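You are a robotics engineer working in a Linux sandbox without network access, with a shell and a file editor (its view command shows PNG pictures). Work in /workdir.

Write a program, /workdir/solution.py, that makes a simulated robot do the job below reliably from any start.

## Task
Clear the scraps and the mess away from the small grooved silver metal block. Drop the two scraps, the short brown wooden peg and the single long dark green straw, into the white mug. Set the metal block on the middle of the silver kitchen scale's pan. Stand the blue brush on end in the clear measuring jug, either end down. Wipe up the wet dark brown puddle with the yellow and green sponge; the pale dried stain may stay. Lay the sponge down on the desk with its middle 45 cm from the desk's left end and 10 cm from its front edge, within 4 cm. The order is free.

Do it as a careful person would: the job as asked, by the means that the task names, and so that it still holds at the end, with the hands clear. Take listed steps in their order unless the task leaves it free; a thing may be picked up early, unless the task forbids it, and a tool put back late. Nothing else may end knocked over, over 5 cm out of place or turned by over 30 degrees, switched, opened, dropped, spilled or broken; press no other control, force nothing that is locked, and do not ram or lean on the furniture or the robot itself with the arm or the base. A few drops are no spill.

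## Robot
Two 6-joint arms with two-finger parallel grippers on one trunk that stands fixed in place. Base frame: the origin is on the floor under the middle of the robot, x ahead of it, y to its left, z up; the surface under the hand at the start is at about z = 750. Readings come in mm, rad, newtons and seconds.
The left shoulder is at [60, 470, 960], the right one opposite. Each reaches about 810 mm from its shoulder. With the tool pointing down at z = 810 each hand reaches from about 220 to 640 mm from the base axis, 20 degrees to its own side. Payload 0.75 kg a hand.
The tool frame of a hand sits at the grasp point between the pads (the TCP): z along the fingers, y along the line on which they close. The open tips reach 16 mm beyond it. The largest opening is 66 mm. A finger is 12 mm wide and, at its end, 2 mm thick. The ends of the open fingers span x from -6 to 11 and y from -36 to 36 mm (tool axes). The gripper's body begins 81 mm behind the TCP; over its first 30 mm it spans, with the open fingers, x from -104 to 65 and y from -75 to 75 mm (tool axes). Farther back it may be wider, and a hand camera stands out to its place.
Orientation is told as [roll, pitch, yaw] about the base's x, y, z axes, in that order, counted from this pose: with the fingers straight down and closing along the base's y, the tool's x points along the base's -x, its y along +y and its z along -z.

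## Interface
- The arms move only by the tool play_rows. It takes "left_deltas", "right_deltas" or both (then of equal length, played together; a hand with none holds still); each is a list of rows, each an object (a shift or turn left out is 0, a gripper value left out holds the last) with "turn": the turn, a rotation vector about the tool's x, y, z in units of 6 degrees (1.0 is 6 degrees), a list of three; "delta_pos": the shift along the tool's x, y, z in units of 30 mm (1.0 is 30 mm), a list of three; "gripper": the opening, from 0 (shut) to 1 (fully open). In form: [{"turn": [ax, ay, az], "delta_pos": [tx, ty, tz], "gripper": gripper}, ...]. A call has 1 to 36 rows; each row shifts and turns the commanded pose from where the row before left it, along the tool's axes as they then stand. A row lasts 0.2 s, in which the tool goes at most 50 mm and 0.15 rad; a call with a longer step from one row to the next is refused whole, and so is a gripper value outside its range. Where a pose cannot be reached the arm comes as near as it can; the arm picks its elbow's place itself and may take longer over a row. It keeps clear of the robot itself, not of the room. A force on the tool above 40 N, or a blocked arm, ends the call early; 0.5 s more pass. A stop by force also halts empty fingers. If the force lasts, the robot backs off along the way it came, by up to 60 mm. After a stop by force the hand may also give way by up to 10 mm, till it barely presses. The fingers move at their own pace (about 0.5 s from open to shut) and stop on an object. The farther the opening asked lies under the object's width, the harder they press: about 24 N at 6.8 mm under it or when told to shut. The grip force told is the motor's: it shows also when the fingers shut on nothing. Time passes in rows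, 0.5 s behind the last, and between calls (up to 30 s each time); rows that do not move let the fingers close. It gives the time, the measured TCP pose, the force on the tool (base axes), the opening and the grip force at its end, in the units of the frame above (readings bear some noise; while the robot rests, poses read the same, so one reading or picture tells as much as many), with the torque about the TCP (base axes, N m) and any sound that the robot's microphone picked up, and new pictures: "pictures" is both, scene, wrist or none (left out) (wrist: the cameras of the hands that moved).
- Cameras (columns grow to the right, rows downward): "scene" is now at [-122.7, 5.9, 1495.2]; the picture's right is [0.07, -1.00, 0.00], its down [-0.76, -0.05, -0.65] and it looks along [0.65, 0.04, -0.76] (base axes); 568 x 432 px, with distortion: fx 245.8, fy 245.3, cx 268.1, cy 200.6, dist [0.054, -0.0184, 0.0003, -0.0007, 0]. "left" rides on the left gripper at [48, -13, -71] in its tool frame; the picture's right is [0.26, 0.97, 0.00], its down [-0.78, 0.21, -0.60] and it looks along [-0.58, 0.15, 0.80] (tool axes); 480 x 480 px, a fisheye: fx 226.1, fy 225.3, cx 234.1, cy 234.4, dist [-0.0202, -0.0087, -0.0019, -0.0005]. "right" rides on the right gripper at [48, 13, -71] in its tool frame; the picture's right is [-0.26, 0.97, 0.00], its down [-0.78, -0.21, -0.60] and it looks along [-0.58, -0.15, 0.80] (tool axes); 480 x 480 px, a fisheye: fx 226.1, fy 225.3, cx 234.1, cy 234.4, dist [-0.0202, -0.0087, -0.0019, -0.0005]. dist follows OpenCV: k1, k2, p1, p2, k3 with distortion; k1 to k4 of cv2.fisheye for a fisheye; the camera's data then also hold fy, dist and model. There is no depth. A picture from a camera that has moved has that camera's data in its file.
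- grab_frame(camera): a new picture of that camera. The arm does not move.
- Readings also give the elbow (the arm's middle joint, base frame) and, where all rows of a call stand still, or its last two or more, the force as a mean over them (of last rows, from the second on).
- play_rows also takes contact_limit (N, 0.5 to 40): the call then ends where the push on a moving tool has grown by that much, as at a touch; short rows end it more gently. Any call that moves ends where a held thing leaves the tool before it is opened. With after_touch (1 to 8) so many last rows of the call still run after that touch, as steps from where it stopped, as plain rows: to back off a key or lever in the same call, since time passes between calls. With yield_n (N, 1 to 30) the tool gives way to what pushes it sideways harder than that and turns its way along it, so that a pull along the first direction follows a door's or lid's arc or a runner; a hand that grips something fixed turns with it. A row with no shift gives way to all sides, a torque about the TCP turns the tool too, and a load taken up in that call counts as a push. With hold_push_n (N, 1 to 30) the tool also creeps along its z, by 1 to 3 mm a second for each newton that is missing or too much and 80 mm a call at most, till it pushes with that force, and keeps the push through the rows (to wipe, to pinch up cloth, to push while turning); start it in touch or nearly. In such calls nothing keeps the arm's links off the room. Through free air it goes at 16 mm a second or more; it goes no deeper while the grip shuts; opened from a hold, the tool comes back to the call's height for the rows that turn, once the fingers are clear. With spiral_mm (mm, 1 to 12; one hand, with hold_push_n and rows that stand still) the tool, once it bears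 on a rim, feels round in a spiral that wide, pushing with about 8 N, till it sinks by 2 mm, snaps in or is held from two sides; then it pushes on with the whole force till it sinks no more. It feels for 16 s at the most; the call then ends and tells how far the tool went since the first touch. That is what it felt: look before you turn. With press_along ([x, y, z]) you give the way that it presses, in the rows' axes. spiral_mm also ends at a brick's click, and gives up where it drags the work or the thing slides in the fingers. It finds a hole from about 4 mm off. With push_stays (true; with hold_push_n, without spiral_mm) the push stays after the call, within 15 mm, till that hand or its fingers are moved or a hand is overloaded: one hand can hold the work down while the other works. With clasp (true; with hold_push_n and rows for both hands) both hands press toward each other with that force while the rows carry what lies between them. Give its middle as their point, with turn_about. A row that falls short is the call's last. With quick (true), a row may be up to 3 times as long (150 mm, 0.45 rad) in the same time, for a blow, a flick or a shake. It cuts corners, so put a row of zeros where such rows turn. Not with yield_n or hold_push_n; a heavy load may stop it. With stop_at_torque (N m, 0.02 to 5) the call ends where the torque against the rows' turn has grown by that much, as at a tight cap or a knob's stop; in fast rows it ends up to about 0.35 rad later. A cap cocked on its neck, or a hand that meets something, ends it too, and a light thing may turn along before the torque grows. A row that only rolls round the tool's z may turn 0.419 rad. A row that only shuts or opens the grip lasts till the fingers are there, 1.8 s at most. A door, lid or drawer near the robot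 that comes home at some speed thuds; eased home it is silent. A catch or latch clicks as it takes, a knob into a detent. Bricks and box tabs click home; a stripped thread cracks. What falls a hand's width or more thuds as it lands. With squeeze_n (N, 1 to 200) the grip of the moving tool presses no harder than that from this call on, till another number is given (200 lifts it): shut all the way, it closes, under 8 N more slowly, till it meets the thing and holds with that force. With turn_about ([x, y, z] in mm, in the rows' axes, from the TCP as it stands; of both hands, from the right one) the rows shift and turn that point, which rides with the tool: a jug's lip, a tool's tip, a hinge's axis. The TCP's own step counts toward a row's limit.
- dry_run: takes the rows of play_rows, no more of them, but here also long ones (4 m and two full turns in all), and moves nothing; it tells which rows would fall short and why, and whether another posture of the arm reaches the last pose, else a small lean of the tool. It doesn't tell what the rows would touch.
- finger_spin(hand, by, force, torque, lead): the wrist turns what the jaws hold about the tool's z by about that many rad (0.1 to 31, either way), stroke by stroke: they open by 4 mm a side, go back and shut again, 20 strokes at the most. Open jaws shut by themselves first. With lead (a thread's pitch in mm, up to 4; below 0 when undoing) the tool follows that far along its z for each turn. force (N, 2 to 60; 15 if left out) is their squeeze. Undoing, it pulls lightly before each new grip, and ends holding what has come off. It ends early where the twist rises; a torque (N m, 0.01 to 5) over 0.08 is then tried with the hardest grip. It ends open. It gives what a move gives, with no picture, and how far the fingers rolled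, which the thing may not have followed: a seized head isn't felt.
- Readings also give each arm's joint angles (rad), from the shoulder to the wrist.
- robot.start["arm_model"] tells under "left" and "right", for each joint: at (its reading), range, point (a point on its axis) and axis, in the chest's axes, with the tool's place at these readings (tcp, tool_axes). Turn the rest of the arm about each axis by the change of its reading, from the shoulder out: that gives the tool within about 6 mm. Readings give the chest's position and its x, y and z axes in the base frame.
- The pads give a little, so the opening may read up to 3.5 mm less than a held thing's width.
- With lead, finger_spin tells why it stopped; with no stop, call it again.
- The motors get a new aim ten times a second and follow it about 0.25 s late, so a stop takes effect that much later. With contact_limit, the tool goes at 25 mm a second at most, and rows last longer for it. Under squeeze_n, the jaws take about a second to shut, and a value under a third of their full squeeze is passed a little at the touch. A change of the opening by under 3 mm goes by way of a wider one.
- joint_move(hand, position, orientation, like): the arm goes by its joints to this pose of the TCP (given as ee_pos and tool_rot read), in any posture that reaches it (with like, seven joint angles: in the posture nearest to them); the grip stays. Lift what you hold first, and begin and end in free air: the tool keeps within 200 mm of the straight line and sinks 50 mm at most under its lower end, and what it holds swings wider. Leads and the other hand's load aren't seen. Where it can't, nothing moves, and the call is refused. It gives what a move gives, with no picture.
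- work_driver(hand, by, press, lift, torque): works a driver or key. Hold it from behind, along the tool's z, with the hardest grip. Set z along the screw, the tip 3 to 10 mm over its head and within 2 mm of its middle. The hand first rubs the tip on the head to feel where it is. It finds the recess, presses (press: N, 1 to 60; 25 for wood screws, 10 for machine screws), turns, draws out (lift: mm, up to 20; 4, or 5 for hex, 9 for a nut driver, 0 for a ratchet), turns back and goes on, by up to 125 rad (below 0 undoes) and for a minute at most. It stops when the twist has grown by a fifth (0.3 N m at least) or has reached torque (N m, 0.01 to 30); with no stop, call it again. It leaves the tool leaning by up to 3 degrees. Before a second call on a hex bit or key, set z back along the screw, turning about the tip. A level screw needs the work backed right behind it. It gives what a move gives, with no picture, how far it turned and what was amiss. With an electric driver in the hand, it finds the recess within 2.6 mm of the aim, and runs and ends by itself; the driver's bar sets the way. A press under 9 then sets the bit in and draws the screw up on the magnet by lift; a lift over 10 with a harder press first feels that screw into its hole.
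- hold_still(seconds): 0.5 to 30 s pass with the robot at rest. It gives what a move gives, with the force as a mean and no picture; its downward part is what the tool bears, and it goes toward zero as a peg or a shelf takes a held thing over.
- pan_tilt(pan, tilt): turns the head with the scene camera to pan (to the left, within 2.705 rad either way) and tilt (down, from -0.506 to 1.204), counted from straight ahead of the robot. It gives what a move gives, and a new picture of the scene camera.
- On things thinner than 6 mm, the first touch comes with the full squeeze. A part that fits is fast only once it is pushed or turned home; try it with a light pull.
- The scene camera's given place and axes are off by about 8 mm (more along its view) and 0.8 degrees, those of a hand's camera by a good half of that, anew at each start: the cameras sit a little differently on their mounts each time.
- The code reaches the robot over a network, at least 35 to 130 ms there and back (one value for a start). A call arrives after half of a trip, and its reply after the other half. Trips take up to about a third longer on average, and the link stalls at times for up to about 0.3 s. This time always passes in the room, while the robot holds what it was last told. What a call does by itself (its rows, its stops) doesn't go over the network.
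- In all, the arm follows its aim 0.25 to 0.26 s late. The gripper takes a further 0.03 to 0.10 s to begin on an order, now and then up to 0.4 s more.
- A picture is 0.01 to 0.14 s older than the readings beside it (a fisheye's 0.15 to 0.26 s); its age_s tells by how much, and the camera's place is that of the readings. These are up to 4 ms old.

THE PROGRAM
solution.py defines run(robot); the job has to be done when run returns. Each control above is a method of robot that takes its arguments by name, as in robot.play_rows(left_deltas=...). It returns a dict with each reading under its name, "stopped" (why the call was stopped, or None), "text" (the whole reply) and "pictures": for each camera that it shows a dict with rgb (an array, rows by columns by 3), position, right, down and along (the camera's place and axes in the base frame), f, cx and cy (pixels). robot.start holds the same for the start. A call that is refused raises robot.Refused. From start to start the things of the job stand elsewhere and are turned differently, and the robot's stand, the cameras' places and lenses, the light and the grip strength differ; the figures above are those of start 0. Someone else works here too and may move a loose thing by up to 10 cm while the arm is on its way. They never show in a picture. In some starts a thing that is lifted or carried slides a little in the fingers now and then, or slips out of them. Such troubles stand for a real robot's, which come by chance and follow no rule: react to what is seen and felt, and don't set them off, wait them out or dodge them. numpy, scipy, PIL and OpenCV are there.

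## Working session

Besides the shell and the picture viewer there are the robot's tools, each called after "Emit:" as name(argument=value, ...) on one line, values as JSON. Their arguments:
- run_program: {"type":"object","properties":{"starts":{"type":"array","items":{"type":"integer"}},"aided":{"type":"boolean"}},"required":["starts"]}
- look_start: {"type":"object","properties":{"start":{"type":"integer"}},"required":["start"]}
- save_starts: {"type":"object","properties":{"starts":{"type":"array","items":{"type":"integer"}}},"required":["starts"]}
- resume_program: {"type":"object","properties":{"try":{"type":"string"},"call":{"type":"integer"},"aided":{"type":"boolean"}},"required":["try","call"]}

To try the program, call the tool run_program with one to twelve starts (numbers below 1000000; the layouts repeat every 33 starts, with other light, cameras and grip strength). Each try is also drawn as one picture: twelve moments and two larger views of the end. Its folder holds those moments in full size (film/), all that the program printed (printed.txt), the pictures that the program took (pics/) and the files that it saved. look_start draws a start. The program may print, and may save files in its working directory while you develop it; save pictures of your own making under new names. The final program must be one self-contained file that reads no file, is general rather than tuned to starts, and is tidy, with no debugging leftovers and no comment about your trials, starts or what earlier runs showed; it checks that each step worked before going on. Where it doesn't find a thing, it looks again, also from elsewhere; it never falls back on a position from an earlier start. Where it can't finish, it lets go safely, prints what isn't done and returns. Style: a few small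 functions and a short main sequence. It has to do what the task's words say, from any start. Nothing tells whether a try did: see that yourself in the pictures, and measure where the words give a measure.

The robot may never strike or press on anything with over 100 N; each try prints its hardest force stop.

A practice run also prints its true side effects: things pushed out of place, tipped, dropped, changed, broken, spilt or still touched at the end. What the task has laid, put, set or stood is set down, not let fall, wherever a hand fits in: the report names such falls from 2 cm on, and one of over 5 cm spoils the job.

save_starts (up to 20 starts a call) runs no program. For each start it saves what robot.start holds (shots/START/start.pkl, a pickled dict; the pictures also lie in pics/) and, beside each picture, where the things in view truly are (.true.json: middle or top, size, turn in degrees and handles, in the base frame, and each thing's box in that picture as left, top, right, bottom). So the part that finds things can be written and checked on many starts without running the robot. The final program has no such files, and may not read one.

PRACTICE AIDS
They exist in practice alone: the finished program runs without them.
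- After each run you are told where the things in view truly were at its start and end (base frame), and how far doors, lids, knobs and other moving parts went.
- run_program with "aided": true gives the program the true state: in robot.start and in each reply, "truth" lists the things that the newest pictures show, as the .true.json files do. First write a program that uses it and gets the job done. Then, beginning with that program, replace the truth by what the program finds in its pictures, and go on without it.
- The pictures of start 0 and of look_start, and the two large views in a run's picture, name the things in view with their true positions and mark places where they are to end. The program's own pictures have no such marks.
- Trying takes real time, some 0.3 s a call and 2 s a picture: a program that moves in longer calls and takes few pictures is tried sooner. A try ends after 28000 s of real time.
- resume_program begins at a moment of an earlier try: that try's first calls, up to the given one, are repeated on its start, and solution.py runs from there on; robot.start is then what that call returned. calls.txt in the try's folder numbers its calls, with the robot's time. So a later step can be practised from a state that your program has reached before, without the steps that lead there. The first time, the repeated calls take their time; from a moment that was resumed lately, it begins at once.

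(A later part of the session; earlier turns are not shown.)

```bash
cd /workdir && cat src/c_move.py
```

```text
# ---------------------------------------------------------------- moving
# A pose is (x, y, z, angle, lean, roll): the fingers close across the heading angle, lean toward it and roll about it.

OPEN = 66.0
FULL_SQUEEZE = 200
NOTHING = np.zeros((0, 3))
DOWNWARD = np.diag([-1.0, 1.0, -1.0])  # the tool's axes when its angles are all 0
Plan = namedtuple("Plan", "merit poses detail")


class Setback(Exception):
    """A step did not go as it should."""


def tool_axes(pose):
    return Rotation.from_euler("ZXY", [pose[3], pose[5], -pose[4]], degrees=True).as_matrix() @ DOWNWARD


def pose_with(point, place, angle, lean=0, roll=0):
    """The pose that brings a point of the tool's frame to a place."""
    pose = np.array([*place, angle, lean, roll], float)
    return shifted(pose, -tool_axes(pose) @ point)


def shifted(pose, shift):
    return np.array(pose, float) + [*shift, 0, 0, 0]


def raised(pose, height):
    return shifted(pose, height * UP)


def subdivided(poses, shift, turn):
    """Poses along the lines from the first pose through the others, at most that shift and that turn apart."""
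    way = []
    for start, end in zip(poses, poses[1:]):
        count = max(np.linalg.norm((end - start)[:3]) / shift, np.linalg.norm((end - start)[3:]) / turn, 1)
        way += list(np.linspace(start, end, int(np.ceil(count)) + 1)[1:])
    return way


def hand_points(opening):
    """Points on the fingers, their rail, the two cameras and the wrist, in the tool's frame."""
    fingers = [(x, side * (opening / 2 + thick), z) for side in (1, -1)
               for z, thick, ends in ((16, 3, (-5, 10)), (0, 11, (-11, 13)), (-25, 21, (-18, 17)), (-55, 28, (-26, 20)))
               for x in ends]
    return np.vstack([fingers, grid([-35, 28], [-75, -50, -25, 0, 25, 50, 75], [-77]), grid([-104, -70], [-22, 22], [-81, -125]),
                      grid([65], [-28, 0, 28], [-64, -90]), circle(50, -130, 8), circle(45, -200, 8)])


OPEN_HAND = hand_points(OPEN)


def carried(points, pose):
    """Points of the tool's frame in the base frame."""
    return pose[:3] + points @ tool_axes(pose).T


def clearance(points, posts):
    """How far points keep from upright posts, each (x, y, radius, top)."""
    beside = np.linalg.norm(points[:, None, :2] - posts[:, :2], axis=-1) - posts[:, 2]
    return np.maximum(beside, points[:, None, 2] - posts[:, 3]).min()


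class Arm:
    """One arm. Its soft joints trail their aim, so the aim is taken up anew wherever the hand has come down to rest."""
    LINK, HAND, BEND, SWIVEL = 303.0, 200.0, 115.0, 163.0
    EASY_REACH, FULL_REACH = 560.0, 588.0  # of the wrist; near the full reach, friction reads as a great force
    STAND_FRONT, STAND_TOP = 162.0, 878.0

    def __init__(self, robot, side):
        self.robot, self.side = robot, side
        self.shoulder = np.add(robot.start["chest position"], robot.start["arm_model"][side]["point"][1])
        self.rest = np.array([250, 600 if side == "left" else -450, 1080, 0, 0, 0], float)
        self.mount, self.mount_score = None, 0
        self.offsets = []
        self.held, self.load, self.picked_at = None, NOTHING, None
        self.read(robot.start)
        self.aim_where_it_is()

    def read(self, reply):
        self.position = np.array(reply[self.side + "_ee_pos"], float)
        self.axes = Rotation.from_euler("xyz", reply[self.side + "_tool_rot"]).as_matrix() @ DOWNWARD
        self.opening = reply[self.side + "_grip_width"]
        self.squeeze = reply[self.side + "_grip_force"]

    def holds(self):
        return self.held is not None and self.opening > 2 and self.squeeze > 1.5

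    def offset(self):
        """From a place as the head camera tells it to the same place as this arm reads it, learnt at each grasp."""
        return np.array([*np.median(self.offsets or [[0, 0]], 0), 0])

    def aim_where_it_is(self):
        angle, roll, pitch = Rotation.from_matrix(self.axes @ DOWNWARD).as_euler("ZXY", degrees=True)
        self.aim, self.aim_axes = self.unwound([*self.position, angle, -pitch, roll]), self.axes

    def to_wrist(self, pose):
        return pose[:3] - self.HAND * tool_axes(pose)[:, 2] - self.shoulder

    def swivel(self, pose):
        """How far the hand is turned from the way that the arm points."""
        return wrap(pose[3] - bearing(self.to_wrist(pose)))

    def unwound(self, pose):
        """The same pose, with its angle within half a turn of the way that the arm points."""
        pose = np.array(pose, float)
        pose[3] = bearing(self.to_wrist(pose)) + self.swivel(pose)
        return pose

    def wrist_angles(self, pose):
        """How far the wrist is bent, how far the forearm is twisted to bend it that way, and how far the hand is spun."""
        wrist = self.to_wrist(pose)
        distance, waist = np.linalg.norm(wrist), bearing(wrist)
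        slope = np.arcsin(wrist[2] / distance) - np.arccos(min(distance / 2 / self.LINK, 1))
        forearm, (_, jaws, fingers) = np.cos(slope) * heading(waist) + np.sin(slope) * UP, tool_axes(pose).T
        hinge = np.cross(forearm, fingers)
        hinge /= np.linalg.norm(hinge)
        return np.degrees(np.arccos(np.clip([forearm @ fingers, hinge @ heading(waist + 90), hinge @ jaws], -1, 1)))

    def within_reach(self, pose):
        """The nearest pose that doesn't overstretch, overbend or overwind the arm, and is clear of the robot's stand."""
        wrist = self.to_wrist(pose)
        waist = bearing(wrist)
        reach = np.interp(pose[2], [DESK + 110, DESK + 210], [self.FULL_REACH, self.EASY_REACH])
        excess = np.hypot(*wrist[:2]) - np.sqrt(reach ** 2 - wrist[2] ** 2)
        pose = shifted(pose, -max(excess, 0) * heading(waist))
        while self.wrist_angles(pose)[0] > self.BEND and np.hypot(*self.to_wrist(pose)[:2]) > 200:
            pose = shifted(pose, -3 * heading(waist))
        pose[3] = np.clip(pose[3], waist - self.SWIVEL, waist + self.SWIVEL)
        pose[0] -= min(self.room_to_stand(pose), 0)
        return pose

    def room_to_stand(self, pose):
        x, _, z = carried(OPEN_HAND, pose).T
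        return np.min(x + np.maximum(z - self.STAND_TOP, 0)) - self.STAND_FRONT

    def strain(self, pose):
        """0 for an easy pose, more near the arm's limits or with the wrist stretched out, and infinite beyond them."""
        distance = np.linalg.norm(self.to_wrist(pose))
        if not 170 < distance < self.FULL_REACH or abs(self.swivel(pose)) > self.SWIVEL - 8:
            return np.inf
        bend, twist, spin = self.wrist_angles(pose)
        if not 14 < bend < self.BEND or twist > 140 or spin > self.SWIVEL:
            return np.inf
        cramp = gap(self.within_reach(self.unwound(pose)), pose)
        return 12 * ramp(distance, 550, self.FULL_REACH) + 12 * ramp(bend, 26, 14) + 8 * ramp(twist, 90, 140) + cramp

    def choose(self, options, shape, posts):
        """Of options, each (cost, poses, detail), the one that is easiest and leaves most room, as a plan."""
        def plan(cost, poses, detail):
            cost += max(self.strain(pose) for pose in poses)
            room = min(clearance(carried(shape, pose), posts) for pose in poses) if np.isfinite(cost) else 0
            return Plan(min(room, 30) + 2 * min(room, 10) - cost, poses, detail)
        return max((plan(*option) for option in options), key=lambda candidate: candidate.merit)

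    def within_limits(self, plan):
        if not np.isfinite(plan.merit):
            raise Setback(f"the {self.side} arm does not reach that far")
        return plan

    def way(self, poses, step):
        """Poses along the lines from the first pose through the others, in steps that the arm can follow."""
        return subdivided(poses[:1] + [self.within_reach(pose) for pose in subdivided(poses, step, 6)], 45, 8)

    def play(self, rows, **options):
        """Tells whether the arm got through all the rows."""
        try:
            reply = self.robot.play_rows(**{self.side + "_deltas": rows}, **options)
        except self.robot.Refused as refusal:
            reply = {**self.robot.hold_still(seconds=0.5), "stopped": f"refused a move: {refusal}"}
        self.read(reply)
        short = "out of reach" in reply["text"]
        if short or reply["stopped"]:
            self.aim_where_it_is()
        if reply["stopped"] and not self.false_alarm(reply["stopped"]):
            raise Setback(f"the {self.side} arm was {reply['stopped']}")
        return not (short or reply["stopped"])

    def false_alarm(self, stop):
        """A soft thing that gives way may be told as lost, and the friction of an outstretched arm as a push."""
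        stretched = np.linalg.norm(self.to_wrist(self.aim)) > self.EASY_REACH and self.position[2] > DESK + 50
        return self.holds() if "left the tool" in stop else stretched and "force on the tool" in stop

    def row_to(self, pose):
        turn = Rotation.from_matrix(self.aim_axes.T @ tool_axes(pose)).as_rotvec(degrees=True)
        shift = (pose - self.aim)[:3] @ self.aim_axes
        self.aim, self.aim_axes = pose, tool_axes(pose)
        return {"turn": list(turn / 6), "delta_pos": list(shift / 30)}

    def follow(self, way, **options):
        return all(self.play([self.row_to(pose) for pose in way[first:first + 36]], **options)
                   for first in range(0, len(way), 36))

    def go(self, pose, step=30):
        """Goes to a pose in a straight line; where the arm falls short on the way, it goes on from there."""
        pose = self.unwound(pose)
        for near_enough in (1, 12, 12):
            if np.linalg.norm(pose - self.aim) < near_enough or self.follow(self.way([self.aim, pose], step)):
                return
        raise Setback(f"the {self.side} arm does not get to its aim")

    def ease(self, pose):
        """Goes down slowly, which is when friction is least fickle."""
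        self.go(pose, step=14)
        self.aim = np.array([*self.position, *self.aim[3:]])

    def settle(self, pose):
        self.go(raised(pose, max(self.aim[2] - pose[2], 28)))
        self.ease(pose)

    def press(self, force, way):
        """Follows the way while the hand sinks till it pushes down with that force."""
        self.follow(way, hold_push_n=force, press_along=list(-UP @ self.aim_axes))
        self.aim = np.array([*self.position, *self.aim[3:]])

    def touch_down(self, force):
        """Presses down till the hand sinks no more; the first push may only take up the friction."""
        self.press(force, [self.aim] * 10)
        for _ in range(8):
            height = self.position[2]
            self.press(force, [self.aim] * 10)
            if height - self.position[2] < 1.5 * force:
                return
        raise Setback(f"the {self.side} hand feels nothing under it")

    def rise(self, height):
        """Takes the push off the hand and lifts it by so little, step by step, as friction holds it back at first."""
        top = self.position[2] + height
        self.go(raised(self.aim, height + 4), step=8)
        for _ in range(10):
            if self.position[2] < top - 1.5:
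                self.go(raised(self.aim, top - self.position[2]), step=8)
        self.aim = np.array([*self.position, *self.aim[3:]])

    def grip(self, opening, squeeze=FULL_SQUEEZE):
        any(self.play([{"gripper": opening / OPEN}, {}, {}], squeeze_n=squeeze) for _ in range(3))

    def release(self, opening=OPEN):
        self.held, self.load = None, NOTHING
        self.grip(opening)

    def look(self):
        """The hand camera's view. Where the open finger tips show well, they tell how the camera sits on its mount."""
        view = View(self.robot.grab_frame(camera=self.side)["pictures"][self.side])
        in_tool = view.told_in(self.position, self.axes)
        tips = find(in_tool, OPEN_TIPS, (0, 0, 16), 9, depth=1.5) if self.opening > OPEN - 1 else None
        if tips and tips.score > self.mount_score:
            self.mount, self.mount_score = in_tool.position - tips.at + 16 * UP, tips.score
        if self.mount_score:
            view.position = self.position + self.axes @ self.mount
        return view

    def shape(self):
        return np.vstack([hand_points(self.opening), self.load])

    def travel(self, pose, posts):
        """Rises as far as the things in the way need, and goes over to the pose or to above it."""
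        pose, shape, posts = self.unwound(pose), self.shape(), np.vstack([posts, [0, 0, 2000, DESK + 25]])
        for height in np.arange(DESK, 1250, 20):
            start, end = (raised(corner, max(height - corner[2], 0)) for corner in (self.aim, pose))
            if all(clearance(carried(shape, passing), posts) > 55 for passing in [start] + self.way([start, end], 20)):
                break
        self.go(start, step=20)
        self.go(end)

    def unfold(self):
        """Goes to the rest pose by the joints, which frees an arm that has wound itself up."""
        joints = self.robot.start[self.side + "_joint angles"]
        try:
            self.read(self.robot.joint_move(hand=self.side, position=list(self.rest[:3]), orientation=[0, 0, 0], like=joints))
        except self.robot.Refused as refusal:
            raise Setback(f"the {self.side} arm does not get back: {refusal}") from refusal
        self.aim_where_it_is()
```

```bash
cd /workdir && sed -n 1,300p src/d_job.py
```

```text
# ---------------------------------------------------------------- knowing where things are

# Upright posts that cover each thing: (along, across, radius, height).
POSTS = {
    "block": [(0, 0, 26, 20)],
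    "peg": [(x, 0, 6, 9) for x in range(-20, 21, 10)],
    "straw": [(x, 0, 5, 6) for x in range(-60, 61, 12)],
    "sponge": [(x, y, 22, 32) for x in (-27, 0, 27) for y in (-12, 12)],
    "brush": [(x, 0, 15, 30) for x in range(-115, 90, 20)] + [(102, 0, 26, 40)],
    "scale": [(x, y, 30, 18) for x in range(-85, 86, 34) for y in range(-60, 61, 30)],
    "mug": [(0, 0, 41, 95), (0, 0, 70, 85)],
    "jug": [(0, 0, 64, 145), (0, 0, 90, 135)],
    "standing brush": [(0, 0, 95, 245)],
}
FIXTURES = ("scale", "mug", "jug", "desk's corner")


def placed(points, thing):
    """Points of a thing's own frame in the base frame."""
    return np.array(points, float) @ turn_about_z(thing.angle).T + thing.at


def moved(thing, shift):
    return thing._replace(at=thing.at + shift)


def pan_middle(scale):
    """The pan lies behind the scale's display and keys."""
    return scale.at + 18 * heading(wrap(scale.angle, 180)) + 18 * UP


def sponge_goal(corner):
    """10 cm from the front edge and 45 cm from the left end, less the 7 mm by which the models misplace sponge and edge."""
    return placed([100 - 7, -450, 0], corner)


def sight_line(view, place, height):
    """Where the line of sight to a place passes at that height above it."""
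    return place + (view.position - place) * height / (view.position[2] - place[2])


class Room:
    """The robot's arms, and what it knows of the things on the desk, as the head camera tells their places."""

    def __init__(self, robot):
        self.robot = robot
        self.left, self.right = Arm(robot, "left"), Arm(robot, "right")
        self.things, self.wet = {}, NOTHING
        self.put_in, self.wiped, self.misses = set(), False, []

    def head_view(self, pan=0.3, tilt=0.92):
        return View(self.robot.pan_tilt(pan=pan, tilt=tilt)["pictures"]["scene"])

    def survey(self):
        """Looks the desk over. A scrap that shows through the mug's mouth lies inside, not behind it."""
        view = self.head_view()
        found = {name: find(view, model) for name, model in MODELS.items()}
        found.update({name: found[name] or self.things.get(name) for name in FIXTURES})
        found["sponge"] = found["sponge"] or find(view, SPONGE_ON_EDGE)
        if found["scale"] and not found["block"]:
            found["block"] = find(view, BLOCK_ON_PAN, pan_middle(found["scale"]), 75)
        if "brush" in self.put_in and find(view, BRUSH_IN_JUG, found["jug"].at, 45):
            found.update({"standing brush": found["jug"], "brush": None})
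        for name in self.put_in - {"brush"}:
            if found[name] and gap(sight_line(view, found[name].at, RIM), found["mug"].at) < 50:
                found[name] = None
        self.things = {name: thing for name, thing in found.items() if thing}
        self.wet = max(self.wet, wet_places(view), key=len)

    def other_views(self):
        yield self.head_view(0.6, 0.8)
        yield self.head_view(0.0, 1.05)
        for arm, place in ((self.left, (320, 400)), (self.left, (420, 180)), (self.right, (340, -130))):
            arm.travel([*place, DESK + 270, bearing(place - arm.shoulder[:2]) + 150, 0, 0], self.posts())
            view = arm.look()
            arm.travel(arm.rest, self.posts())
            yield view

    def need(self, name):
        """The thing as last seen; if the survey missed it, it is looked for from elsewhere."""
        if name not in self.things:
            sightings = (find(view, (CLOSE_MODELS if view.close else MODELS)[name]) for view in self.other_views())
            thing = next(filter(None, sightings), None)
            if thing is None:
                raise Setback(f"the {name} is nowhere to be seen")
            self.things[name] = thing
        return self.things[name]

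    def inset(self, place):
        """How far a place lies from the desk's front edge and its left end."""
        corner = self.need("desk's corner").at
        return min(place[0] - corner[0], corner[1] - place[1])

    def posts(self, *ignored):
        posts = [(*placed([x, y, 0], thing)[:2], radius, thing.at[2] + height) for name, thing in self.things.items()
                 if name not in ignored for x, y, radius, height in POSTS.get(name, [])]
        return np.array(posts + [(0, 0, 1, 0)], float)


def sight(arm, model, expected, limit, depth=0):
    """The thing as the hand's camera shows it, no farther than limit from where it is expected."""
    thing = find(arm.look(), model, expected.at, limit + 60, expected.angle, depth)
    if thing is None or gap(thing.at, expected.at) > limit or abs(thing.angle - expected.angle) > 30:
        raise Setback(f"the {arm.side} hand's camera does not show the thing where it was")
    return thing


# ---------------------------------------------------------------- picking up and setting down

Hold = namedtuple("Hold", [
    "spots", "turns",  # where along a thing it may be held, and at which turns to it
    "leans", "rolls",  # the wanted, least and most lean, and the rolls with which the hand may come in
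    "opening", "squeeze", "widths",  # how far the fingers open, how hard they squeeze, and how wide they may then stay
    "tips",  # how far they rise from the desk before they shut
    "body"])  # points that outline it
HOLDS = {
    "block": Hold([0], grid(range(0, 360, 90), [-20, -10, 0, 10, 20]).sum(1), (0, -20, 25), [0], 60, FULL_SQUEEZE, (33, 42), 3,
                  grid([-19, 19], [-19, 19], [0, 20])),
    "peg": Hold([0, -8, 8], [0, 180], (0, -20, 30), [0], 28, FULL_SQUEEZE, (4, 12), 0, grid([-25, 0, 25], [0], [4])),
    "straw": Hold([-30, 30, -40, 40, -50, 50], [0, 180], (-15, -25, 25), [0], 26, FULL_SQUEEZE, (2, 10), 0,
                  grid([-61, -30, 0, 30, 61], [0], [3])),
    "sponge": Hold([0], [0, 180], (0, -20, 20), [-28, 28], OPEN, 10, (28, 52), 12, grid([-45, 0, 45], [-30, 30], [0, 32])),
    "brush": Hold([-70], [0], (15, -20, 25), [0], 42, FULL_SQUEEZE, (19, 29), 4,
                  [(x, 0, np.interp(x, [-125, -65, 20, 100], [15, 18, 27, 36])) for x in range(-125, 120, 12)] + [(125, 0, 21)]),
}
Grasp = namedtuple("Grasp", "spot turn lean roll")
FINGER_TIPS = np.array([2.5, 0.0, 16.0])
HIGH_LOOK, LOW_LOOK = 115, 48  # how high the finger tips hover
DRAWING = {"block": (2, 0), "sponge": (4, 15)}  # the push in newtons, and how far behind the middle it bears
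STROKES = 5  # to and fro, in each lane of the wiping


def grasp_pose(thing, grasp):
    """The pose with the finger tips down on both sides of the thing."""
    return pose_with(FINGER_TIPS, placed([grasp.spot, 0, 0], thing), thing.angle + grasp.turn, grasp.lean)


def way_in(thing, grasp):
    """The poses by which the open fingers get astride the thing, down to about 16 mm above its foot.

    The sponge is nearly as wide as they open, and a finger that catches its edge rolls it over. So the hand
    is rolled: its lower finger comes down well beside the sponge, and shoves it along while the other one follows.
    """
    pose = grasp_pose(thing, grasp)
    if grasp.roll == 0:
        return [raised(pose, 36), raised(pose, 16)]
    side = -np.sign(grasp.roll)
    tip, outward = FINGER_TIPS + [0, side * OPEN / 2, 0], side * heading(pose[3] + 90)
    return [pose_with(tip, thing.at + aside * outward + height * UP, pose[3], grasp.lean, roll)
            for aside, height, roll in ((47, 60, grasp.roll), (47, 26, grasp.roll), (47, 20, grasp.roll), (21, 20, grasp.roll), (6, 20, 0))]


def plan_grasp(room, arm, name, shift=0):
    """A long thing is best held with its longer end toward the tool's +x, so that it can be turned upright."""
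    hold, thing = HOLDS[name], moved(room.need(name), shift)
    wanted, least, most = hold.leans
    options = []
    for grasp in map(Grasp._make, grid(hold.spots, hold.turns, np.arange(least, most + 1, 5), hold.rolls)):
        way = way_in(thing, grasp)
        backward = name == "straw" and grasp.spot * np.cos(np.radians(grasp.turn)) < 0
        cramp = max(45 - room.inset(way[-1]), 0) + max(22 - arm.room_to_stand(way[1]), 0) if grasp.roll else 0
        failures = sum(np.linalg.norm(wrap(way[0] - pose)) < 25 for pose in room.misses)
        cost = (0.3 * abs(grasp.lean - (-wanted if backward else wanted)) + 15 * backward + 0.2 * abs(grasp.spot)
                + 0.4 * abs(wrap(grasp.turn, 90)) + 0.02 * abs(arm.swivel(way[-1])) + 3.5 * cramp + 12 * failures)
        poses = [raised(way[-1], -16), raised(grasp_pose(thing, grasp), 130), *subdivided(way[1:], 30, 10)]
        options.append((cost, poses, grasp))
    return arm.choose(options, hand_points(hold.opening), room.posts(name))


def sight_close(room, arm, name, expected, limit):
    on_pan = name == "block" and room.things[name].at[2] > DESK + 9
    model = BLOCK_ON_PAN if on_pan else BRUSH_HANDLE if name == "brush" else CLOSE_MODELS[name]
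    return sight(arm, model, expected, limit, depth=2 if name in ("block", "sponge") else 0)


def hover_over(room, arm, name, grasp):
    """Brings the open fingers to just above their grasp, by the hand's camera; gives the thing as the arm reads it.

    The hand leans otherwise than it reads, so the thing seems to drift as the hand comes down; that drift is carried on.
    """
    thing = moved(room.things[name], arm.offset())
    arm.travel(raised(grasp_pose(thing, grasp), 140), room.posts())
    seen = []
    for height, limit, tolerance in ((HIGH_LOOK, 50, 16), (LOW_LOOK, 25, 7)):
        expected = thing
        for _ in range(3):
            arm.settle(raised(grasp_pose(thing, grasp), height))
            thing = sight_close(room, arm, name, expected, limit)
            if gap(grasp_pose(thing, grasp), arm.position) < tolerance:
                break
        seen.append(grasp_pose(thing, grasp)[:3] * [1, 1, 0])
    return moved(thing, (seen[1] - seen[0]) * (LOW_LOOK - MODELS[name].height) / (HIGH_LOOK - LOW_LOOK))


def get_astride(room, arm, name, grasp):
    """Lowers the open fingers till they touch down on both sides of the thing; gives it as the arm reads it."""
    thing = hover_over(room, arm, name, grasp)
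    arm.grip(HOLDS[name].opening)
    high, low, *shoving = way_in(thing, grasp)
    arm.ease(high)
    arm.ease(low)
    if shoving:
        arm.touch_down(2)
        arm.rise(20)
        for pose in [raised(pose, arm.aim[2] - shoving[0][2]) for pose in subdivided(shoving, 7, 4)]:
            arm.ease(pose)
    arm.touch_down(4)
    return moved(thing, (arm.position - grasp_pose(thing, grasp)[:3]) * UP)


def pick(room, arm, name):
    hold, grasp = HOLDS[name], arm.within_limits(plan_grasp(room, arm, name)).detail
    put_back(room, arm)
    arm.release()
    room.misses.append(way_in(room.things[name], grasp)[0])
    thing = get_astride(room, arm, name, grasp)
    load = (placed(hold.body, thing) - raised(arm.aim, hold.tips)[:3]) @ tool_axes(arm.aim)
    arm.held, arm.load = name, load - [0, load[:, 1].mean(), 0]
    arm.rise(hold.tips)
    arm.picked_at = arm.aim
    arm.grip(0, hold.squeeze)
    if not (hold.widths[0] < arm.opening < hold.widths[1] and arm.holds()):
        arm.release(hold.opening)
        raise Setback(f"the fingers missed the {name}")
    room.misses.clear()
    arm.offsets.append((thing.at - room.things.pop(name).at)[:2])


def plan_set_down(room, arm, places, cost=lambda place: 0):
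    """The hand drifts toward the shoulder as it rises, so the fingers are best opened across that line."""
    middle = arm.load.mean(0)
    rise = -((arm.load - middle) @ tool_axes(arm.picked_at).T)[:, 2].min()
    options = []
    for place in places:
        for swivel in range(-160, 161, 20):
            pose = pose_with(middle, place + rise * UP, bearing(place - arm.shoulder) + swivel, arm.picked_at[4])
            options.append((cost(place) + 0.4 * abs(wrap(swivel, 180)) + 0.02 * abs(swivel), [pose, raised(pose, 100)], None))
    plan = arm.choose(options, arm.shape(), room.posts(*["scale"] * int(places[0][2] > DESK + 9)))
    return shifted(arm.within_limits(plan).poses[0], arm.offset())


def touch_with_load(room, arm, pose):
    """Lowers what the hand holds till it stands; a soft thing is hardly pressed."""
    arm.travel(raised(pose, 60), room.posts())
    arm.settle(raised(pose, 32))
    arm.ease(raised(pose, 14))
    arm.touch_down(2 if arm.held == "sponge" else 4)


def rock(room, arm):
    """Leans the hand to and fro about its finger tips, as far as there is room."""
    start = arm.aim
    poses = [pose_with(FINGER_TIPS, carried(FINGER_TIPS, start), start[3], start[4] + lean, start[5]) for lean in range(-20, 21, 5)]
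    poses = [pose for pose in poses if np.isfinite(arm.strain(pose)) and abs(pose[4]) < 31
             and min(arm.room_to_stand(pose), clearance(carried(OPEN_HAND, pose), room.posts())) > 10]
    for pose in poses[-1:] + poses[:1] + [start]:
        arm.follow(arm.way([arm.aim, pose], 30))


def leave_sponge(room, arm):
    """The sponge may stay wedged between the open fingers, so they rock to work it loose, and then feel for it above it."""
    for _ in range(4):
        arm.rise(4)
        arm.grip(OPEN)
        rock(room, arm)
        arm.rise(42)
        arm.grip(0, HOLDS["sponge"].squeeze)
        if arm.opening < 8:
            arm.release()
            return
        arm.ease(raised(arm.aim, -30))
        arm.touch_down(2)
    raise Setback("the sponge sticks between the fingers")


def set_down(room, arm, pose):
    touch_with_load(room, arm, pose)
    if arm.held == "sponge":
        leave_sponge(room, arm)
    else:
        arm.release(min(arm.opening + 28, OPEN))
        arm.go(raised(arm.aim, 80), step=10)


def plan_drawing(room, arm, name):
    """How the shut fingers can best draw a flat thing to where there is room to grasp it."""
    thing, options = room.need(name), []
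    for shift in np.vstack([circle(45, count=12), circle(75, count=12)]):
        body = placed(HOLDS[name].body, moved(thing, shift))
        space = min(clearance(body, room.posts(name)), *map(room.inset, body), 10)
        cost = 50 - plan_grasp(room, arm, name, shift).merit + 5 * (10 - space) + 0.3 * np.linalg.norm(shift)
        for turn, lean in grid(range(0, 360, 20), [-20, 0, 20]):
            grasp = Grasp(0, turn, lean, 0)
            pose = raised(grasp_pose(thing, grasp), MODELS[name].height - 5)
            options.append((0.3 * cost + 0.2 * abs(lean), [pose, shifted(pose, shift)], (grasp, shift)))
    return arm.choose(options, OPEN_HAND, room.posts(name))


def draw_clear(room, arm, name, grasp, shift):
    push, behind = DRAWING[name]
```

```bash
cd /workdir && sed -n 300,600p src/d_job.py
```

```text
    push, behind = DRAWING[name]
    pose = shifted(grasp_pose(hover_over(room, arm, name, grasp), grasp), -behind * heading(bearing(shift)))
    arm.grip(0)
    arm.ease(raised(pose, MODELS[name].height + 8))
    arm.touch_down(push)
    arm.press(push, arm.way([arm.aim, shifted(arm.aim, shift)], 5))
    arm.go(raised(arm.aim, 60), step=20)


def make_room(room, name):
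    """Draws a flat thing away from its neighbours while neither hand can get at it well."""
    for _ in range(2):
        arm, merit = max(((arm, plan_grasp(room, arm, name).merit) for arm in (room.left, room.right)), key=lambda pair: pair[1])
        if merit > -12 or (drawing := plan_drawing(room, arm, name)).merit <= merit + 10:
            return
        draw_clear(room, arm, name, *drawing.detail)
        arm.travel(arm.rest, room.posts())
        room.survey()


def fetch(room, arm, name):
    """Picks a thing up; if this arm can't get at it well, the other one first brings it to a free place between them."""
    if name in DRAWING:
        make_room(room, name)
    other = room.left if arm is room.right else room.right
    if plan_grasp(room, arm, name).merit < min(plan_grasp(room, other, name).merit - 15, 10):
        front = room.need("desk's corner").at[0]
        places = grid(front + np.arange(50, 200, 20), np.arange(-100, 200, 20), [DESK])
        pick(room, other, name)
        set_down(room, other, plan_set_down(room, other, places, lambda place: 0.4 * max(gap(place, arm.shoulder), 540)))
        other.travel(other.rest, room.posts())
        room.survey()
    pick(room, arm, name)


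def put_back(room, arm):
    if arm.holds():
        set_down(room, arm, arm.picked_at)
    elif arm.held:
        arm.release()


# ---------------------------------------------------------------- the steps

def weigh_block(room):
    room.need("scale")
    fetch(room, room.right, "block")
    set_down(room, room.right, plan_set_down(room, room.right, [pan_middle(room.need("scale"))]))


def block_is_weighed(room):
    block, scale = room.things.get("block"), room.things.get("scale")
    return bool(block and scale) and np.linalg.norm(block.at - pan_middle(scale)) < 18


def plan_upright(room, arm, place, headroom):
    """The pose in which the long thing in the hand hangs nearly upright, with its far end at the place.

    The hand is best turned across the head camera's view, where it hides nothing.
    """
    near, far = sorted(arm.load[[0, -1]], key=np.linalg.norm)
    along = far - near
    side, droop = np.sign(along[0]), np.degrees(np.arctan2(along[2], abs(along[0])))
    options = []
    for slope, angle in grid([76, 82, 89], range(-180, 180, 10)):
        pose = pose_with(far, place, angle, side * (slope - droop))
        cost = 0.1 * abs(wrap(angle + 90 * (side - 1) + 75)) + 0.5 * abs(slope - 82)
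        options.append((cost, [pose, raised(pose, headroom)], None))
    return arm.within_limits(arm.choose(options, hand_points(arm.opening), room.posts())).poses[0]


def find_rim(room, arm):
    """Looks down into the mug, and follows it if it has been moved; gives the mug as the arm reads it."""
    mug = moved(room.need("mug"), arm.offset())
    for _ in range(3):
        pose = pose_with(np.array([45.0, 0, 105]), mug.at + RIM * UP, bearing(mug.at - arm.shoulder))
        arm.travel(raised(pose, 25), room.posts())
        arm.settle(pose)
        expected, mug = mug, sight(arm, MUG_FROM_ABOVE, mug, 130, depth=3)
        if gap(mug.at, expected.at) < 30:
            break
    arm.settle(pose_with(np.array([20.0, 0, 55]), mug.at + RIM * UP, *arm.aim[3:]))
    return sight(arm, MUG_FROM_CLOSE, mug, 25, depth=2)


def drop_in_mug(room, name):
    arm = room.left
    room.need("mug")
    fetch(room, arm, name)
    rim = find_rim(room, arm).at + RIM * UP
    if name == "straw":
        pose = plan_upright(room, arm, rim - 50 * UP, 110)
        arm.travel(raised(pose, 110), room.posts())
        arm.settle(raised(pose, 70))
    else:
        pose = pose_with(arm.load.mean(0), rim - 6 * UP, *arm.aim[3:])
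        arm.settle(raised(pose, 22))
    arm.ease(pose)
    if not arm.holds():
        raise Setback(f"the {name} has left the fingers")
    arm.release(26)
    room.put_in.add(name)
    arm.go(raised(arm.aim, 100), step=20)


def is_in_mug(room, name):
    return name in room.put_in and name not in room.things


def tip_sponge(room, arm):
    """Looks whether the sponge has rolled onto its edge; if so, the shut fingers tip it flat."""
    place = room.need("sponge").at + arm.offset()
    arm.travel(pose_with(FINGER_TIPS, place + 140 * UP, bearing(place - arm.shoulder) - 40), room.posts())
    view = arm.look()
    sponge = not find(view, CLOSE_MODELS["sponge"], place, 70) and find(view, SPONGE_ON_EDGE, place, 70)
    if not sponge:
        return
    options = []
    for turn, side, lean in grid([0, 180], [-90, 90], [-15, 0, 15]):
        across = heading(sponge.angle + side)
        poses = [pose_with(FINGER_TIPS, sponge.at + way * across + 44 * UP, sponge.angle + turn, lean) for way in (-42, 25)]
        landing = sponge.at + 46 * across
        space = min(room.inset(landing), clearance(landing[None], room.posts("sponge")), 90)
        options.append((0.2 * abs(lean) - space, poses, None))
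    start, end = arm.within_limits(arm.choose(options, hand_points(0), room.posts("sponge"))).poses
    arm.grip(0)
    arm.travel(raised(start, 60), room.posts())
    arm.settle(start)
    arm.go(shifted(arm.aim, (end - start)[:3]), step=8)
    arm.travel(arm.rest, room.posts())
    room.survey()


def fetch_sponge(room):
    """Picks the sponge up; gives the pose that lays it in its place."""
    goal = sponge_goal(room.need("desk's corner"))
    if room.misses:
        tip_sponge(room, room.left)
    fetch(room, room.left, "sponge")
    return plan_set_down(room, room.left, [goal])


def strokes_over(wet, angle, width):
    """Where the sponge's middle goes, to and fro across that angle, to cover the wet places in lanes of that width."""
    axes = turn_about_z(angle)
    along, across, _ = (wet @ axes).T
    count = int(np.ceil((np.ptp(along) + 1) / width))
    middle, way = (along.min() + along.max()) / 2, []
    for lane in middle + (np.arange(count) - (count - 1) / 2) * np.ptp(along) / count:
        inside = across[abs(along - lane) < width / 2 + 1]
        if len(inside):
            spare = max(50 - np.ptp(inside), 20) / 2
            way += [axes @ [lane, end, DESK] for end in (inside.min() - spare, inside.max() + spare)] * STROKES
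    return way


def wipe(room, arm):
    """Presses the sponge down a little and rubs it over the main cluster of wet places, broadside on if there is room."""
    wet = room.wet[np.linalg.norm(room.wet - room.wet[len(room.wet) // 2], axis=1) < 150]
    sole = arm.load[::2].mean(0)
    options = []
    for angle, turn, righting in grid(range(-180, 180, 15), [0, 90], [0, arm.picked_at[4] / 2]):
        places = strokes_over(wet, angle + turn, 34 if turn else 64)
        poses = [pose_with(sole, place, angle, arm.picked_at[4] - righting) for place in places]
        ends = poses[::2 * STROKES] + poses[1::2 * STROKES]
        cramp = max(15 - min(arm.room_to_stand(shifted(pose, arm.offset())) for pose in ends), 0)
        options.append((2 * len(ends) + cramp + 0.1 * turn + 0.5 * abs(righting) + 0.02 * abs(arm.swivel(poses[0])), ends, poses))
    plan = arm.within_limits(arm.choose(options, arm.shape(), room.posts()))
    poses = [shifted(pose, arm.offset()) for pose in plan.detail]
    touch_with_load(room, arm, poses[0])
    room.wiped = True
    arm.press(2, arm.way([arm.aim] + [arm.unwound(raised(pose, arm.aim[2] - pose[2])) for pose in poses], 8))


def wipe_puddle(room):
    """Wipes till the head camera shows the desk dry, and lays the sponge in its place."""
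    if len(room.wet) == 0:
        room.wet = next(filter(len, map(wet_places, room.other_views())), NOTHING)
    if len(room.wet) == 0:
        raise Setback("the puddle is nowhere to be seen")
    arm, pose = room.left, fetch_sponge(room)
    for _ in range(3):
        if len(room.wet):
            attempt(wipe, room, arm)
            arm.travel(raised(pose, 60), room.posts())
            room.wet = wet_places(room.head_view())
        if not arm.holds():
            raise Setback("the sponge has left the fingers")
    set_down(room, arm, pose)


def lay_sponge(room):
    set_down(room, room.left, fetch_sponge(room))


def desk_is_dry(room):
    return room.wiped and len(room.wet) == 0


def sponge_is_laid(room):
    sponge, corner = room.things.get("sponge"), room.things.get("desk's corner")
    return bool(sponge and corner) and gap(sponge.at, sponge_goal(corner)) < 26


def hang_over_jug(room, arm):
    """Hangs the brush over the jug, following that if it has been moved; gives the pose that stands it on the jug's bottom.

    The hand's camera looks down along the brush, from a little to one side, where the fingers hide less of the jug.
    """
    for ahead, aside in ((10, 20), (25, 35), (-5, 35), (40, 15)):
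        jug = room.need("jug")
        pose = shifted(plan_upright(room, arm, jug.at + 4 * UP, 175), arm.offset())
        if arm.aim[4] > -45:
            arm.travel([*raised(pose, 80)[:4], 0, 0], room.posts())
        spy = shifted(pose, turn_about_z(pose[3]) @ [-ahead, -aside, 175])
        arm.travel(raised(spy, 28), room.posts())
        arm.settle(spy)
        room.things["jug"] = find(room.head_view(), MODELS["jug"], jug.at) or jug
        view = arm.look()
        mouth = find(view, JUG_FROM_ABOVE, jug.at + arm.offset(), 55)
        head = find(view, BRUSH_HEAD, arm.position + arm.axes @ arm.load[-3], 65, pose[3] + 180)
        if mouth and head and gap(room.things["jug"].at, jug.at) < 15:
            return np.array([*(arm.position + mouth.at - head.at)[:2], *pose[2:]])
    raise Setback("the hand's camera does not show both the jug and the brush")


def stand_brush(room):
    arm = room.left
    room.need("jug")
    fetch(room, arm, "brush")
    pose = hang_over_jug(room, arm)
    arm.settle(raised(pose, 165))
    arm.ease(raised(pose, 110))
    if not find(room.head_view(), MODELS["jug"], room.things["jug"].at, 8):
        raise Setback("the brush has caught on the jug")
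    arm.ease(raised(pose, 60))
    arm.ease(raised(pose, 22))
    arm.touch_down(4)
    arm.release()
    room.put_in.add("brush")
    arm.go(shifted(arm.aim, -110 * arm.aim_axes[:, 2]), step=10)


def brush_stands(room):
    return "standing brush" in room.things


STEPS = [
    (weigh_block, block_is_weighed, "the block is not on the middle of the scale's pan"),
    (partial(drop_in_mug, name="peg"), partial(is_in_mug, name="peg"), "the peg is not in the mug"),
    (partial(drop_in_mug, name="straw"), partial(is_in_mug, name="straw"), "the straw is not in the mug"),
    (stand_brush, brush_stands, "the brush does not stand in the jug"),
    (wipe_puddle, desk_is_dry, "the puddle is not wiped up"),
    (lay_sponge, sponge_is_laid, "the sponge is not in its place"),
]


def attempt(action, *arguments):
    """Tells whether an action went through without a setback."""
    try:
        action(*arguments)
    except Setback as setback:
        print(setback)
        return False
    return True


def persist(arm, action, *arguments):
    """Tries a move of the arm twice, and once more after unfolding the arm."""
    if not any(attempt(action, *arguments) for _ in range(2)) and attempt(arm.unfold):
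        attempt(action, *arguments)


def recover(room):
    """Sets down whatever the hands hold, takes them out of the head camera's way and looks the desk over."""
    for arm in (room.left, room.right):
        persist(arm, put_back, room, arm)
        persist(arm, arm.travel, arm.rest, room.posts())
    room.survey()


def see_to(room, step, is_done, tries):
    """Does a step, and again if need be, till the pictures show that it has worked."""
    for _ in range(tries):
        if not is_done(room):
            attempt(step, room)
            recover(room)


def run(robot):
    room = Room(robot)
    recover(room)
    for tries in (4, 2):
        for step, is_done, _ in STEPS:
            see_to(room, step, is_done, tries)
    undone = [fault for _, is_done, fault in STEPS if not is_done(room)]
    print("Not done: " + "; ".join(undone) if undone else "All done.")
```

```bash
cd /workdir && awk 'length>120{print FILENAME": "FNR": "length}' src/*.py | wc -l; awk 'length>128{print FILENAME": "FNR": "length": "$0}' src/*.py; python -m pyflakes --version 2>&1 | head -1; cat dev/hook.py | head -80
```

```text
27
src/b_see.py: 120: 131:     return ridge(probe, "dark", 123, 5, 20) * ramp(probe("dark", grid(np.linspace(-55, 55, 6), [-12, 12], [0])).mean(-1), 0.6, 0.3)
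src/c_move.py: 47: 129:     return np.vstack([fingers, grid([-35, 28], [-75, -50, -25, 0, 25, 50, 75], [-77]), grid([-104, -70], [-22, 22], [-81, -125]),
src/d_job.py: 124: 129:                   [(x, 0, np.interp(x, [-125, -65, 20, 100], [15, 18, 27, 36])) for x in range(-125, 120, 12)] + [(125, 0, 21)]),
src/d_job.py: 150: 140:             for aside, height, roll in ((47, 60, grasp.roll), (47, 26, grasp.roll), (47, 20, grasp.roll), (21, 20, grasp.roll), (6, 20, 0))]
src/d_job.py: 253: 132:     poses = [pose_with(FINGER_TIPS, carried(FINGER_TIPS, start), start[3], start[4] + lean, start[5]) for lean in range(-20, 21, 5)]
src/d_job.py: 312: 129:         arm, merit = max(((arm, plan_grasp(room, arm, name).merit) for arm in (room.left, room.right)), key=lambda pair: pair[1])
src/d_job.py: 466: 130:         options.append((2 * len(ends) + cramp + 0.1 * turn + 0.5 * abs(righting) + 0.02 * abs(arm.swivel(poses[0])), ends, poses))
python3.13: No module named pyflakes


# ---- development hooks
import pickle, os, time as _time
np.set_printoptions(precision=1, suppress=True, linewidth=200)
LOG = []
NOTES = []
def note(*a):
    NOTES.append(" ".join(str(round(float(x), 2)) if isinstance(x, (float, np.floating)) else str(x) for x in a))
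class Spy:
    n = 0
    def __init__(s, robot):
        s.r = robot; s.start = robot.start; s.Refused = robot.Refused; LOG.append(("start", {}, robot.start))
    def __getattr__(s, name):
        def call(**k):
            r = getattr(s.r, name)(**k); Spy.n += 1; LOG.append((name, k, r))
            if r.get("stopped"): note(f"#{s.n} STOP", r["stopped"][:150])
            for key in r:
                if "out of reach" in key: note(f"#{s.n} SHORT", key[:5], r[key])
                if "leant" in key: note(f"#{s.n} LEANT", key)
            for line in r["text"].split("\n"):
                if "sound" in line.lower() or "heard" in line.lower(): note(f"#{s.n} SOUND", line[:150])
            return r
        return call
_NAMES = {id(m): n for n, m in MODELS.items()}
_NAMES.update({id(m): n for n, m in CLOSE_MODELS.items()})
_NAMES.update({id(v): k for k, v in list(globals().items()) if isinstance(v, Model)})
_find = find
def find(view, model, near=None, *a, **k):
    f = _find(view, model._replace(least=-9), near, *a, **k)
    name = _NAMES.get(id(model), "hanging")
    ok = f.score >= model.least
    note(f"   #{Spy.n}", "wfind" if view.close else "sfind", name, "" if ok else "NONE", f.at, f.angle, f.score, *(("d", f.at[:2] - near[:2]) if near is not None else ()))
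    return f if ok else None
def _wrap(owner, name, after):
    get, put = (owner.get, owner.__setitem__) if isinstance(owner, dict) else (lambda n: getattr(owner, n), lambda n, v: setattr(owner, n, v))
    old = get(name)
    def new(*a, **k):
        r = old(*a, **k); after(r, *a, **k); return r
    put(name, new)
_G = globals()
_wrap(Arm, "touch_down", lambda r, arm, *a: note(f"#{Spy.n} touch", arm.side, arm.position, "load low", float((arm.position + np.vstack([FINGER_TIPS, arm.load]) @ arm.axes.T)[:, 2].min())))
_drawing = [0]
_pd = plan_drawing
def plan_drawing(*a):
    _drawing[0] = 1
    try: r = _pd(*a)
    finally: _drawing[0] = 0
    note("   DRAW", a[2], r.merit, r.poses[0], r.detail[1]); return r
_wrap(Arm, "choose", lambda r, arm, o, shape, posts: _drawing[0] or note("   plan", arm.side, r.merit, r.poses[0], "room", float(min(clearance(carried(shape, p), posts) for p in r.poses)), np.array(r.detail) if isinstance(r.detail, Grasp) else ""))
_wrap(Room, "survey", lambda r, room: note(f"#{Spy.n} SURVEY t", LOG[-1][2]["t"], sorted(set(room.things) - set(FIXTURES)), "wet", len(room.wet), *(("block off", room.things["block"].at - pan_middle(room.things["scale"])) if "block" in room.things and room.things["block"].at[2] > 760 else ()), *(("sponge off", (room.things["sponge"].at - sponge_goal(room.things["desk's corner"]))[:2]) if room.wiped and "sponge" in room.things else ())))
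_wrap(_G, "pick", lambda r, room, arm, name: note(f"#{Spy.n} PICKED", name, arm.side, "w", arm.opening, arm.squeeze, "offset", arm.offsets[-1]))
_wrap(_G, "wet_places", lambda r, view: note(f"   #{Spy.n} wet", len(r), *((r.min(0)[:2], r.max(0)[:2]) if len(r) else ())))
_wrap(Arm, "grip", lambda r, arm, opening, squeeze=200: squeeze == 10 and note(f"   #{Spy.n} soft grip", arm.opening, arm.position))
_run = run
def run(robot):
    spy = Spy(robot)
    import builtins
    globals()["print"] = lambda *a: (note("PRINT", f"#{spy.n}", *a), builtins.print(f"#{spy.n}", *a))
    t = _time.process_time()
    try:
        _run(spy)
    finally:
        note("cpu", _time.process_time() - t)
        pickle.dump(LOG, open("log.pkl", "wb")); open("notes.txt", "w").write("\n".join(NOTES) + "\n")
```

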